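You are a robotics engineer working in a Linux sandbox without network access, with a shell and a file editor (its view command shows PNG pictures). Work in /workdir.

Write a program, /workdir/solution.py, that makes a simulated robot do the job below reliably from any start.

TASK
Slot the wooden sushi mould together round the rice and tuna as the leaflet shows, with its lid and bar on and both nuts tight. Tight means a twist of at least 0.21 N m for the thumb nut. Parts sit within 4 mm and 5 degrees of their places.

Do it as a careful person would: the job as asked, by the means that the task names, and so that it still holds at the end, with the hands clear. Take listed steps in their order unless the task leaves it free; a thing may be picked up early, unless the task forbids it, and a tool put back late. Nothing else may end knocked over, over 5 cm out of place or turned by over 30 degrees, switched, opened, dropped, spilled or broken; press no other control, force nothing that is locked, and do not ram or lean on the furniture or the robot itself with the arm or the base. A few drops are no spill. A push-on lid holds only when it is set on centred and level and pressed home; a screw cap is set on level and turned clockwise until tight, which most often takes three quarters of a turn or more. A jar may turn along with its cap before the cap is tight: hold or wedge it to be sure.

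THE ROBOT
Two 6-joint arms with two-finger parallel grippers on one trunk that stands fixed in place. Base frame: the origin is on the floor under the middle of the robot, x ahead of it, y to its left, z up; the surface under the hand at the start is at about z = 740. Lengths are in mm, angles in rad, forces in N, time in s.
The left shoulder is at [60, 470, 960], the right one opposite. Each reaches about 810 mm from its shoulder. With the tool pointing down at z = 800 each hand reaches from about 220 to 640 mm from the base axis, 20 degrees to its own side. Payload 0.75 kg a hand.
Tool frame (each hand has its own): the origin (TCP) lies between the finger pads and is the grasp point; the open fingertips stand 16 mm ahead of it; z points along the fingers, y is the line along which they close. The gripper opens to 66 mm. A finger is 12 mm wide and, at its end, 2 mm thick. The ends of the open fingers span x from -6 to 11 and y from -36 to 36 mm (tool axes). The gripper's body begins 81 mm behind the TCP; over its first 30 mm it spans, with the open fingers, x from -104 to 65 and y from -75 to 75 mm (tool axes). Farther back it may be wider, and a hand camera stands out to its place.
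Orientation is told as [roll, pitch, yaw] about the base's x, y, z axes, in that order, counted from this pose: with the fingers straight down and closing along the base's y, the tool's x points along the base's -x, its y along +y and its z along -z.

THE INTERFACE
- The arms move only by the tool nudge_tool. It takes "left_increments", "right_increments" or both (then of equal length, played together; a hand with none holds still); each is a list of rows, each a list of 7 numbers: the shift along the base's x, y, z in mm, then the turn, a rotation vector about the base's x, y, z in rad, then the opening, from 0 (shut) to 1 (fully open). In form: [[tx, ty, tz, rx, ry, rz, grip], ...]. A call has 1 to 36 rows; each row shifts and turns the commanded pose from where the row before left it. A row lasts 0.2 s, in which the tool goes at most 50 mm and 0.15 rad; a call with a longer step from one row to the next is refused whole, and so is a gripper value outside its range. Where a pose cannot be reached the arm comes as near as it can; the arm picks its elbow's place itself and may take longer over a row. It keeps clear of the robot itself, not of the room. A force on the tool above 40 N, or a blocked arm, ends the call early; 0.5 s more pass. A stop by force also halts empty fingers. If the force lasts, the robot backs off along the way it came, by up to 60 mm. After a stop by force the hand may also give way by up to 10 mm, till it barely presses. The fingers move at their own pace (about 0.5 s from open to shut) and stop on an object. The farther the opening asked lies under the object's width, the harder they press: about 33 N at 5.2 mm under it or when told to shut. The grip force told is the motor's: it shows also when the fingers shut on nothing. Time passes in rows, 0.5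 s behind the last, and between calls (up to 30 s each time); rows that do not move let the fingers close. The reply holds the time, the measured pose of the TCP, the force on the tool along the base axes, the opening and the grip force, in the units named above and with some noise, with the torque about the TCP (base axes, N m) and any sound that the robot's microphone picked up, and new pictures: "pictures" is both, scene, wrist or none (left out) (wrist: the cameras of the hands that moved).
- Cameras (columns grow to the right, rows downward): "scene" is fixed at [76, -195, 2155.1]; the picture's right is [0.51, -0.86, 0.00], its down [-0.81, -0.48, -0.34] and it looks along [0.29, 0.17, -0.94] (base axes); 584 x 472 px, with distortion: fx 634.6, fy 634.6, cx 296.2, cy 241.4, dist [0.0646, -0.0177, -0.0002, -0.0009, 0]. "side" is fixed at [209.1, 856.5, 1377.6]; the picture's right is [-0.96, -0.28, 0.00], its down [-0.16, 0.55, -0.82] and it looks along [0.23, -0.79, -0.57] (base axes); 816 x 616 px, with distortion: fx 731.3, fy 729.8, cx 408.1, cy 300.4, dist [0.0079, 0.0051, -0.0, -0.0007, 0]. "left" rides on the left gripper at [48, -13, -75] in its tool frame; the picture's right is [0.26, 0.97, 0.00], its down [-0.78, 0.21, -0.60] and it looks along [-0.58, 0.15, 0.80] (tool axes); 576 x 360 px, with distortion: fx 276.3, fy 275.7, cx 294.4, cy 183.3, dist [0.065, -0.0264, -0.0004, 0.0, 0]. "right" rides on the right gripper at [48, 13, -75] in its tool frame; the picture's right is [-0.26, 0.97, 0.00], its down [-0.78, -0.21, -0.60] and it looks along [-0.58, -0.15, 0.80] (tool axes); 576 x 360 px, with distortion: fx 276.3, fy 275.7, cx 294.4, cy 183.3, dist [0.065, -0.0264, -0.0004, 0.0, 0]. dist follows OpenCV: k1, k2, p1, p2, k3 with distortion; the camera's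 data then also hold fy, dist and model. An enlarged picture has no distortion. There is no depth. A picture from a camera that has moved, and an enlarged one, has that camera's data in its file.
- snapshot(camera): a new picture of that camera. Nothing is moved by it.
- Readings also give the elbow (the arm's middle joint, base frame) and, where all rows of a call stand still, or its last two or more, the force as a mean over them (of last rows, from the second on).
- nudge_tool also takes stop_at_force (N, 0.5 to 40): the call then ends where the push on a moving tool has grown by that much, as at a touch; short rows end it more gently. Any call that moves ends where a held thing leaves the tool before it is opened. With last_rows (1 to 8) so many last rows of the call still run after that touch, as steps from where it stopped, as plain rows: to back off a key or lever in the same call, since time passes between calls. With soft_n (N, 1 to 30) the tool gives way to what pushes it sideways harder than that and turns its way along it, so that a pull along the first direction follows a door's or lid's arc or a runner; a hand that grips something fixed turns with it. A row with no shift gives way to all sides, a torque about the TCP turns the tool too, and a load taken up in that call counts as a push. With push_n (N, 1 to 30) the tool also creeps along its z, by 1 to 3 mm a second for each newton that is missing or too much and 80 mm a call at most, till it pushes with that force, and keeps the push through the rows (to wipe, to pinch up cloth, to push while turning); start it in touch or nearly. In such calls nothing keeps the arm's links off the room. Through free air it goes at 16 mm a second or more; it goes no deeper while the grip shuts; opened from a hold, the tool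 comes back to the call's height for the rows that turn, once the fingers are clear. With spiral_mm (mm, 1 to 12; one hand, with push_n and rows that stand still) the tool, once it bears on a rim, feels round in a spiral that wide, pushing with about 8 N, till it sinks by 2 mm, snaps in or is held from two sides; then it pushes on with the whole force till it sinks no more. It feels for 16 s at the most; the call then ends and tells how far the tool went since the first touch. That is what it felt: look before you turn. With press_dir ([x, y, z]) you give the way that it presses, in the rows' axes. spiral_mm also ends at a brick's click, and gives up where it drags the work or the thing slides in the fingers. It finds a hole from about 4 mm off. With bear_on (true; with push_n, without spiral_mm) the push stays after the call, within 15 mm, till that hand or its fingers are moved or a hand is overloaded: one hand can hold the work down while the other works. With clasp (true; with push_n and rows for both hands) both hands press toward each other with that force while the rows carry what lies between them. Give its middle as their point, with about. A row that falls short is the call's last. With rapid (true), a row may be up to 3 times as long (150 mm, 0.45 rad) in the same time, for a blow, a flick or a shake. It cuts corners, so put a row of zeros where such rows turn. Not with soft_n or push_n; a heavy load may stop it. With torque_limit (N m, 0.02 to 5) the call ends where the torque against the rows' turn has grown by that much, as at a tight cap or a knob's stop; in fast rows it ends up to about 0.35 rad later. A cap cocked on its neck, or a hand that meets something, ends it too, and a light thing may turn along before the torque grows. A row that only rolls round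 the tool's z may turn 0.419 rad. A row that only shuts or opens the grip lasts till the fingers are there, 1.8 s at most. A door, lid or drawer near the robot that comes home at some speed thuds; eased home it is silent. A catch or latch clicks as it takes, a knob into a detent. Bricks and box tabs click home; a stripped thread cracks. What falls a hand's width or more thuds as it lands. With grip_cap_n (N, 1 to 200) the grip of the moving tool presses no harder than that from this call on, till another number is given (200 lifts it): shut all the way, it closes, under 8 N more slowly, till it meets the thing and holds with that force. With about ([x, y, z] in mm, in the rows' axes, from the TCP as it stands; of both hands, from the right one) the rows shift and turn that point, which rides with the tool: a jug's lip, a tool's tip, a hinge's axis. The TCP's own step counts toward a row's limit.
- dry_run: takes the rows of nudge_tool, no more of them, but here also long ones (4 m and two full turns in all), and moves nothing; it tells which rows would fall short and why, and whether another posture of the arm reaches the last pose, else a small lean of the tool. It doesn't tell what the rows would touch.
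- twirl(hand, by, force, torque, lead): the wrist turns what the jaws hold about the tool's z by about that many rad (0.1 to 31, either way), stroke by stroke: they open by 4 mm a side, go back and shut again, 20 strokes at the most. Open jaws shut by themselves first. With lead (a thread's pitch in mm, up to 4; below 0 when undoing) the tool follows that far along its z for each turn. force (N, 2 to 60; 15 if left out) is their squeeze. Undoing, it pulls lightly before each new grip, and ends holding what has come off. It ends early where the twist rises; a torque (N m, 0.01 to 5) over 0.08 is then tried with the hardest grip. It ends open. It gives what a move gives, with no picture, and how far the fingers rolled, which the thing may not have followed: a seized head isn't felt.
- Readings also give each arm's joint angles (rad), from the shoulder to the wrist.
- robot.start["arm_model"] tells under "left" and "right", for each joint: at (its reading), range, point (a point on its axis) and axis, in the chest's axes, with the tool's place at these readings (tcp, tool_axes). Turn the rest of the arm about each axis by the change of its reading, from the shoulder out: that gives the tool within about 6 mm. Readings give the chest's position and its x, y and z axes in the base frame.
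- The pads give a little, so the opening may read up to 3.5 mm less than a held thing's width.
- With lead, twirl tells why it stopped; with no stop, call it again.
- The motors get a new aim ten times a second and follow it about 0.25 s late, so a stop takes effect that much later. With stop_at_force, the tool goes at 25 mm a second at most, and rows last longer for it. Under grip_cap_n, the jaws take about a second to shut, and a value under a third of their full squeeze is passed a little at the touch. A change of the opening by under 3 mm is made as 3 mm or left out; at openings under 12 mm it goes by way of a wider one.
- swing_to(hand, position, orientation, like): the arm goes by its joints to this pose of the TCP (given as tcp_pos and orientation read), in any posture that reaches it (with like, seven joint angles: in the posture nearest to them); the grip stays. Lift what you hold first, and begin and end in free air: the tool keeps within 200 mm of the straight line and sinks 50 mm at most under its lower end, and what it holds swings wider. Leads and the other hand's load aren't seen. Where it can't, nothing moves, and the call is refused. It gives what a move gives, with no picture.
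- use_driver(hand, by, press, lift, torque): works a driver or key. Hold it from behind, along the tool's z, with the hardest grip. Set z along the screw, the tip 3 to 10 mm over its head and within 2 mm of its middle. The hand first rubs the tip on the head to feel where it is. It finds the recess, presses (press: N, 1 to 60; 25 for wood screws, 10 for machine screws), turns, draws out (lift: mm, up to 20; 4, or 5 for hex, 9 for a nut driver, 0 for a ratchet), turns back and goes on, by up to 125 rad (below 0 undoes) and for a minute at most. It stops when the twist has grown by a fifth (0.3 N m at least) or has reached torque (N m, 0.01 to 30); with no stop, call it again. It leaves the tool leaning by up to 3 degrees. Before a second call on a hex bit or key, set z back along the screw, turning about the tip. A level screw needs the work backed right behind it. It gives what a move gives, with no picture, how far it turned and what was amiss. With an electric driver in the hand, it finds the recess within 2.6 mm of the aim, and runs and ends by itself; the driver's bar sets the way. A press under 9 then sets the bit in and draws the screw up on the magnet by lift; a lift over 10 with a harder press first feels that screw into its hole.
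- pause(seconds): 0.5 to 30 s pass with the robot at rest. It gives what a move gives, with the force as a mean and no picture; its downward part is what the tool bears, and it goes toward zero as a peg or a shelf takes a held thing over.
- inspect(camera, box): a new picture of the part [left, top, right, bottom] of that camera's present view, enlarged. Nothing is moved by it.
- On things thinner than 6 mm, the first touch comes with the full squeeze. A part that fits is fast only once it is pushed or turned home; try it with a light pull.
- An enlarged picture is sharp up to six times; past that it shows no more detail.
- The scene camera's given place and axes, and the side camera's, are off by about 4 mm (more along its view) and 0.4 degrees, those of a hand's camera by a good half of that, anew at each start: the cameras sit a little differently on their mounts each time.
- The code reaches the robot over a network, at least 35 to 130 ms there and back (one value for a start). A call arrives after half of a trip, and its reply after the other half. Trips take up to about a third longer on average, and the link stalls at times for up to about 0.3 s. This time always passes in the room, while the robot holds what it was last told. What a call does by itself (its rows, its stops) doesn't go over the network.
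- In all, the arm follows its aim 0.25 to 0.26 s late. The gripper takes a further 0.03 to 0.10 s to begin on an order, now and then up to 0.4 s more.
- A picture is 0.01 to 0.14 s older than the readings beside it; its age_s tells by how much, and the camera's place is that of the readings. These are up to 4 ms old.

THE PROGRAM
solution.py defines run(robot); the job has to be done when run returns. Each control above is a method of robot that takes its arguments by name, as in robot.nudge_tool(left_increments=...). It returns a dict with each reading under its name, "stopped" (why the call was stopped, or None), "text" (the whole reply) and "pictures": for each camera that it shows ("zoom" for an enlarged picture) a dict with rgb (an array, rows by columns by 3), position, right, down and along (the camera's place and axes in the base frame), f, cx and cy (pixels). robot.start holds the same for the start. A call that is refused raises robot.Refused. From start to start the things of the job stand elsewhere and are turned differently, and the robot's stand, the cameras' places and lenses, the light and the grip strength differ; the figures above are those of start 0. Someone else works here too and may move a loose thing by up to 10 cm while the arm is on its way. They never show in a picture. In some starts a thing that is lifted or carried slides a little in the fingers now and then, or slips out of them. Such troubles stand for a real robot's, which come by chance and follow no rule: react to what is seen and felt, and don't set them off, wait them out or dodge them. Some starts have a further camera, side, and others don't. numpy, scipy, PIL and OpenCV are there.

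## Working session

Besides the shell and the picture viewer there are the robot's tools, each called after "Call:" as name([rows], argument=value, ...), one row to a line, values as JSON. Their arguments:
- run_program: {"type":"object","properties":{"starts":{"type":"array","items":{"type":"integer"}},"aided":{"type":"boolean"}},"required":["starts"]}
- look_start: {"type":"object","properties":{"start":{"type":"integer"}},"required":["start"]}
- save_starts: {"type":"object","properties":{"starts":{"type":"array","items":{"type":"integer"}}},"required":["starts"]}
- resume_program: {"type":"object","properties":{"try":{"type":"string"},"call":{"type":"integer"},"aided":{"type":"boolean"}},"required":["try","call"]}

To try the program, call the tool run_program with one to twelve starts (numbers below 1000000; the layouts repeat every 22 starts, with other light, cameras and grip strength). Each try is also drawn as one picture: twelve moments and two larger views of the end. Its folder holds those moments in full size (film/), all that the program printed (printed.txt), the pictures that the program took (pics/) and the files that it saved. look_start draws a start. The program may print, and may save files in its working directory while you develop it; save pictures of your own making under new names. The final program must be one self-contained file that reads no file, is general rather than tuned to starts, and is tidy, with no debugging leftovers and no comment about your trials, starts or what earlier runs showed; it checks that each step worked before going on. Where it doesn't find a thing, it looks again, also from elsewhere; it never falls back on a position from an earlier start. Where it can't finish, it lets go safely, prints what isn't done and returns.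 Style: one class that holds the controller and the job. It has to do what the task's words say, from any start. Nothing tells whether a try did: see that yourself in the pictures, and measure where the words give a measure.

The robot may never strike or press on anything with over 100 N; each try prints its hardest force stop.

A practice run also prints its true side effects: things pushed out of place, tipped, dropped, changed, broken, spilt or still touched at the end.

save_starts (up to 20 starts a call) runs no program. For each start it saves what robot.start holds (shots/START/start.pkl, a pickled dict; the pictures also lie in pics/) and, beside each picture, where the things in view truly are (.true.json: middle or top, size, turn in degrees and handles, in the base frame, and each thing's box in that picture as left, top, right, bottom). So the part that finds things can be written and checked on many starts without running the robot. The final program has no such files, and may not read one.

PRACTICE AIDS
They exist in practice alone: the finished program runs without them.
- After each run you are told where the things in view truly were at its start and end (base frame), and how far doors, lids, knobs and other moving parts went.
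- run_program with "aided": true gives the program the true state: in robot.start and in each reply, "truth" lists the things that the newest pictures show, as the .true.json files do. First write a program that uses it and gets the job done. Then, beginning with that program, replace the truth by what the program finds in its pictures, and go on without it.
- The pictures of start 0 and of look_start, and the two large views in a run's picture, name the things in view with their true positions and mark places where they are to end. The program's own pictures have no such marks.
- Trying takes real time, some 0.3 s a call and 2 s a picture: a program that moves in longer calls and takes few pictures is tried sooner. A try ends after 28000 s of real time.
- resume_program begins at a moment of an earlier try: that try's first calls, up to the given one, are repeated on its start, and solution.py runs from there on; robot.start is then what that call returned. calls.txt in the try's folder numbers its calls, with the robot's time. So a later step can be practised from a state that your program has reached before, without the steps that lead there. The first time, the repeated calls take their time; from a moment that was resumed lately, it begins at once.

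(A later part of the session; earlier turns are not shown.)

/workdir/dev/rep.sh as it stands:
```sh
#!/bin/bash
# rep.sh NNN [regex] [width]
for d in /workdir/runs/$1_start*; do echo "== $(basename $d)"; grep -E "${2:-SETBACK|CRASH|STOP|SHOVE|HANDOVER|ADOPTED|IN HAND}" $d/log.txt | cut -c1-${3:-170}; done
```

```bash
cd /workdir; grep -n -i "open(\|import \|truth\|print(\|#" solution.py | head -80; grep -n "^class \|^def run" solution.py; sed -n 1,30p solution.py; tail -60 solution.py
```

```text
2:import collections
3:import contextlib
4:import functools
5:import itertools
7:import cv2
8:import numpy as np
9:from scipy.linalg import block_diag
10:from scipy.spatial.transform import Rotation
27:# ------------------------------------------------------------------ poses (4 x 4, mm)
108:# ------------------------------------------------------------------ solids and their edges
257:# ------------------------------------------------------------------ finding a solid's edges in a picture
353:# ------------------------------------------------------------------ finding a solid anywhere on the table
424:# ------------------------------------------------------------------ the parts (origin under the middle, x lengthwise)
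463:# How a part looks from above, largest first: its colour against the table's, the height of its widest face,
464:# and the turns about its length (in quarters) in which it may lie.
471:# Where the fingers take an upright part: how far from its middle at most, and what counts as far; its width
472:# there, the lowest place for their tips and the top; and how hard they squeeze (N). A part that has fallen
473:# over is taken by its body, so far aside that the other hand can take it from there.
492:# The leaflet's steps, in their order.
501:# How far down a nut is screwed, the wrist's roll to each side in a stroke, and a roll that covers one of its knurls.
503:# The twists (N m) at which a nut has come down, counts as tight if it stands them thrice, and counts as tight at once.
504:# The last two lie above the 0.21 that is asked for, as the readings include the wrist's friction.
506:# What it costs to put a part down and take it anew, beside the costs of awkward grasps.
508:# The shares of a part's edges that pictures have to bear out for it to count as found, and for the search to end.
510:# How many setbacks in one step end the job.
512:# How a part may shift unseen: lying on the table and when let go (in its own axes), and held (in the hand's).
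514:# How a wall may stand in its slots, about a guess at its height.
516:# How the base may slide on the table while a part is worked into it.
518:# The table under the board, with the leaflet leaning behind it (in the board's frame).
521:# The robot's own deck with the room that its arms keep over it, the wall to its right, and the shelf over the table.
527:# ------------------------------------------------------------------ the arms
532:# How far each joint trails its command for friction and for weight, and the run it needs to slide evenly (rad).
534:# What the model of the arm's errors leaves unexplained.
537:# Sections through a finger: tool z, least and greatest x, inner and outer face beyond half the gap.
543:# The wrist in the tool's frame, how far from the shoulder it may go, and the elbow's least bend.
545:# How much wider than a part the fingers open to take it, and to let it go.
590:    # A wall that lies flat in a narrow place can still be taken by an end tooth, with a finger in the slot.
643:# ------------------------------------------------------------------ the controller and the job
665:    # -------------------------------------------------------------- what is known
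764:    # -------------------------------------------------------------- looking
821:            # The base and what is on it stand or fall together.
894:    # -------------------------------------------------------------- searching
1087:    # -------------------------------------------------------------- moving
1355:    # -------------------------------------------------------------- choosing a grasp
1446:        # A part that leans on the board's edge is best pushed up on to it.
1520:    # -------------------------------------------------------------- taking and setting down
1596:        # The fingers bring the part into their middle and square it.
1839:    # -------------------------------------------------------------- bringing the base within reach
1935:    # -------------------------------------------------------------- the nuts
2015:            # Upside down, a nut drops over the thread and spins on the bar.
2028:    # -------------------------------------------------------------- taking stock
2142:    # -------------------------------------------------------------- the job
2244:                print(f'Setback: {setback}.')
2252:            print(f'Not done: {", ".join(seat.kind for seat in SEATS[SEATS.index(self.next_seat()):])}.')
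2254:            print('The mould is together and both nuts are tight.')
16:class Record:
23:class Setback(Exception):
645:class MouldBuilder:
2257:def run(robot):
"""Slots the wooden sushi mould together round the rice and tuna, and screws its nuts tight."""
import collections
import contextlib
import functools
import itertools

import cv2
import numpy as np
from scipy.linalg import block_diag
from scipy.spatial.transform import Rotation

X, Y, Z = np.eye(3)
SIGNS = np.array(list(itertools.product((-1, 1), repeat=3)))


class Record:
    """A few named values."""

    def __init__(self, **values):
        vars(self).update(values)


class Setback(Exception):
    """A step has not worked."""


# ------------------------------------------------------------------ poses (4 x 4, mm)

def pose(place=(0, 0, 0), turn=(0, 0, 0)):
    """The pose with this origin and this rotation vector or matrix."""
    def finish(self, part, tries):
        """Makes a part that is in its seat fast; one that sits badly counts as loose again."""
        if part.name == 'nut':
            self.screw_tight(part)
        elif part.name == 'bar':
            self.press_home(part)
        elif 'wall' in part.name:
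            for wall in [part, *self.fitted_walls()]:
                self.press_home(wall)
        miss = np.abs(self.astray(part, part.seat)).max(0)
        part.done = self.sits(part, min(0.2 * tries, 1))
        hopeless = miss[:2].max() > part.seat.slack + 2 or part.name in ('rice', 'tuna', 'lid')
        if not part.done and part.name != 'nut' and hopeless:
            part.seat = None
        elif not part.done and tries % 2:
            raise Setback(f'the {part.name} is not home')

    def assemble(self):
        """Goes through the steps that are left."""
        if self.base in self.lost:
            raise Setback('the base is not to be found')
        for _ in range(4):
            if not any(part.seat for part in self.parts) and not self.base_is_ready():
                self.slide_base()
        while seat := self.next_seat():
            self.tries[seat] += 1
            if self.tries[seat] % 8 == 0:
                raise Setback(f'the {seat.kind} will not sit right')
            if self.occupant(seat):
                self.finish(self.occupant(seat), self.tries[seat] - 2)
            else:
                self.install(seat)

    def work(self):
        """Does the job; after a setback it frees its hands, takes stock and goes on."""
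        for arm in self.arms:
            self.anchor(arm)
        setbacks = collections.Counter()
        while max(setbacks.values(), default=0) < PATIENCE:
            try:
                self.free_hands()
                self.find_all()
                self.assemble()
                break
            except (Setback, self.robot.Refused, ValueError) as setback:
                print(f'Setback: {setback}.')
                setbacks[self.next_seat()] += 1
        for _ in range(3):
            with contextlib.suppress(Setback, self.robot.Refused):
                self.free_hands()
                self.park_both()
                break
        if self.next_seat():
            print(f'Not done: {", ".join(seat.kind for seat in SEATS[SEATS.index(self.next_seat()):])}.')
        else:
            print('The mould is together and both nuts are tight.')


def run(robot):
    MouldBuilder(robot).work()
```

```bash
cd /workdir; cat dev/exp5.py
printf "import sys\nsys.path.insert(0, '/workdir/dev')\nfrom exp5 import run\n" > solution.py; cat solution.py
```

```text
from tools import *
def run(robot):
    b=begin(robot)
    try: b.work()
    except Exception:
        b.log('CRASH',traceback.format_exc()); b.mark('crash'); raise
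    b.mark('end')
import sys
sys.path.insert(0, '/workdir/dev')
from exp5 import run
```

Call:
run_program(starts=[261], aided=true)

```text
start 261: the program ran to its end; ended at 1828 s after 952 calls; force stops 0; side effects: none; picture: runs/060_start261/film.png
truly, at the start (base frame, mm): mould base middle [452.0, 70.0, 815.0], turned -90.0 degrees; rice bar middle [342.0, 352.0, 760.0], turned -11.0 degrees; tuna slice middle [670.0, 344.0, 752.0], turned -51.0 degrees; tuna slice middle [408.0, 265.0, 754.0], turned -162.0 degrees; long wall middle [392.0, -210.0, 774.0], turned -90.0 degrees; long wall middle [447.0, -210.0, 774.0], turned -90.0 degrees; end wall middle [507.0, -165.0, 774.0], turned -90.0 degrees; end wall middle [562.0, -165.0, 774.0], turned -90.0 degrees; mould lid middle [534.0, 447.0, 765.0], turned 27.0 degrees; clamp bar middle [605.0, 43.0, 756.0], turned 112.0 degrees; thumb nut middle [641.0, -299.0, 757.0], turned -74.0 degrees; thumb nut middle [639.0, -166.0, 757.0], turned 84.0 degrees; black cutting board middle [507.0, 70.0, 748.0], turned -90.0 degrees
truly, at the end (base frame, mm): mould base middle [277.0, -21.0, 806.0], turned -89.0 degrees; rice bar middle [277.0, -22.0, 780.0], turned 91.0 degrees; tuna slice middle [278.0, -61.0, 797.0], turned -89.0 degrees; tuna slice middle [277.0, 16.0, 797.0], turned -89.0 degrees; long wall middle [246.0, -21.0, 785.0], turned 91.0 degrees; long wall middle [308.0, -20.0, 785.0], turned 90.0 degrees; end wall middle [278.0, -107.0, 785.0], turned -179.0 degrees; end wall middle [277.0, 65.0, 785.0], turned -179.0 degrees; mould lid middle [277.0, -20.0, 819.0], turned 91.0 degrees; clamp bar middle [277.0, -21.0, 843.0], turned 91.0 degrees; thumb nut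 middle [279.0, -147.0, 858.0], turned 12.0 degrees; thumb nut middle [276.0, 105.0, 858.0], turned 172.0 degrees
Setback: the nut is not where it was.
The mould is together and both nuts are tight.
```

```bash
cd /workdir; cp dev/clean_v058.py solution.py; cmp solution.py runs/059_start261/solution.py && echo "restored = file of run 059"; bash dev/rep.sh 060; echo; paste <(awk '{print $1,$2,$4}' runs/059_start261/calls.txt) <(awk '{print $1,$2,$4}' runs/060_start261/calls.txt) | awk '$3!=$6{print; n++; if(n>6) exit}'; ls runs/059_start261/pics | head -5; cat runs/059_start261/pics/$(ls runs/059_start261/pics | grep json | sed -n 30p) | head -c 900
```

```text
restored = file of run 059
== 060_start261
[983] SETBACK the nut is not where it was
[1379] STOP stopped in row 3 (right hand): the torque grew by the amount asked; the commanded pose is now the measured one [] [65.9, 28.8] []
[1779] STOP stopped in row 3 (left hand): the torque grew by the amount asked; the commanded pose is now the measured one [] [28.8, 65.6] []

23 46.9 nudge_tool	23 32.0 inspect
25 50.5 nudge_tool	25 34.4 inspect
27 56.3 nudge_tool	27 36.4 inspect
30 64.3 nudge_tool	30 39.0 inspect
31 68.3 nudge_tool	31 39.9 inspect
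33 72.2 nudge_tool	33 41.5 inspect
35 78.0 nudge_tool	35 42.1 inspect
000_left.json
000_left.png
000_right.json
000_right.png
000_scene.json
{"position": [463.2, 147.7, 971.0], "right": [-0.9781, -0.2083, 0.0001], "down": [-0.1658, 0.7785, 0.6054], "along": [-0.1262, 0.5921, -0.7959], "f": 280.6, "cx": 292.8, "cy": 182.1, "age_s": 0.046}
```

```bash
cd /workdir; python -c "import solution; print('imports; run =', callable(solution.run))"; rm -rf __pycache__; cmp solution.py runs/059_start268/solution.py && echo "identical to the file tried on 257-268"
```

```text
imports; run = True
identical to the file tried on 257-268
```

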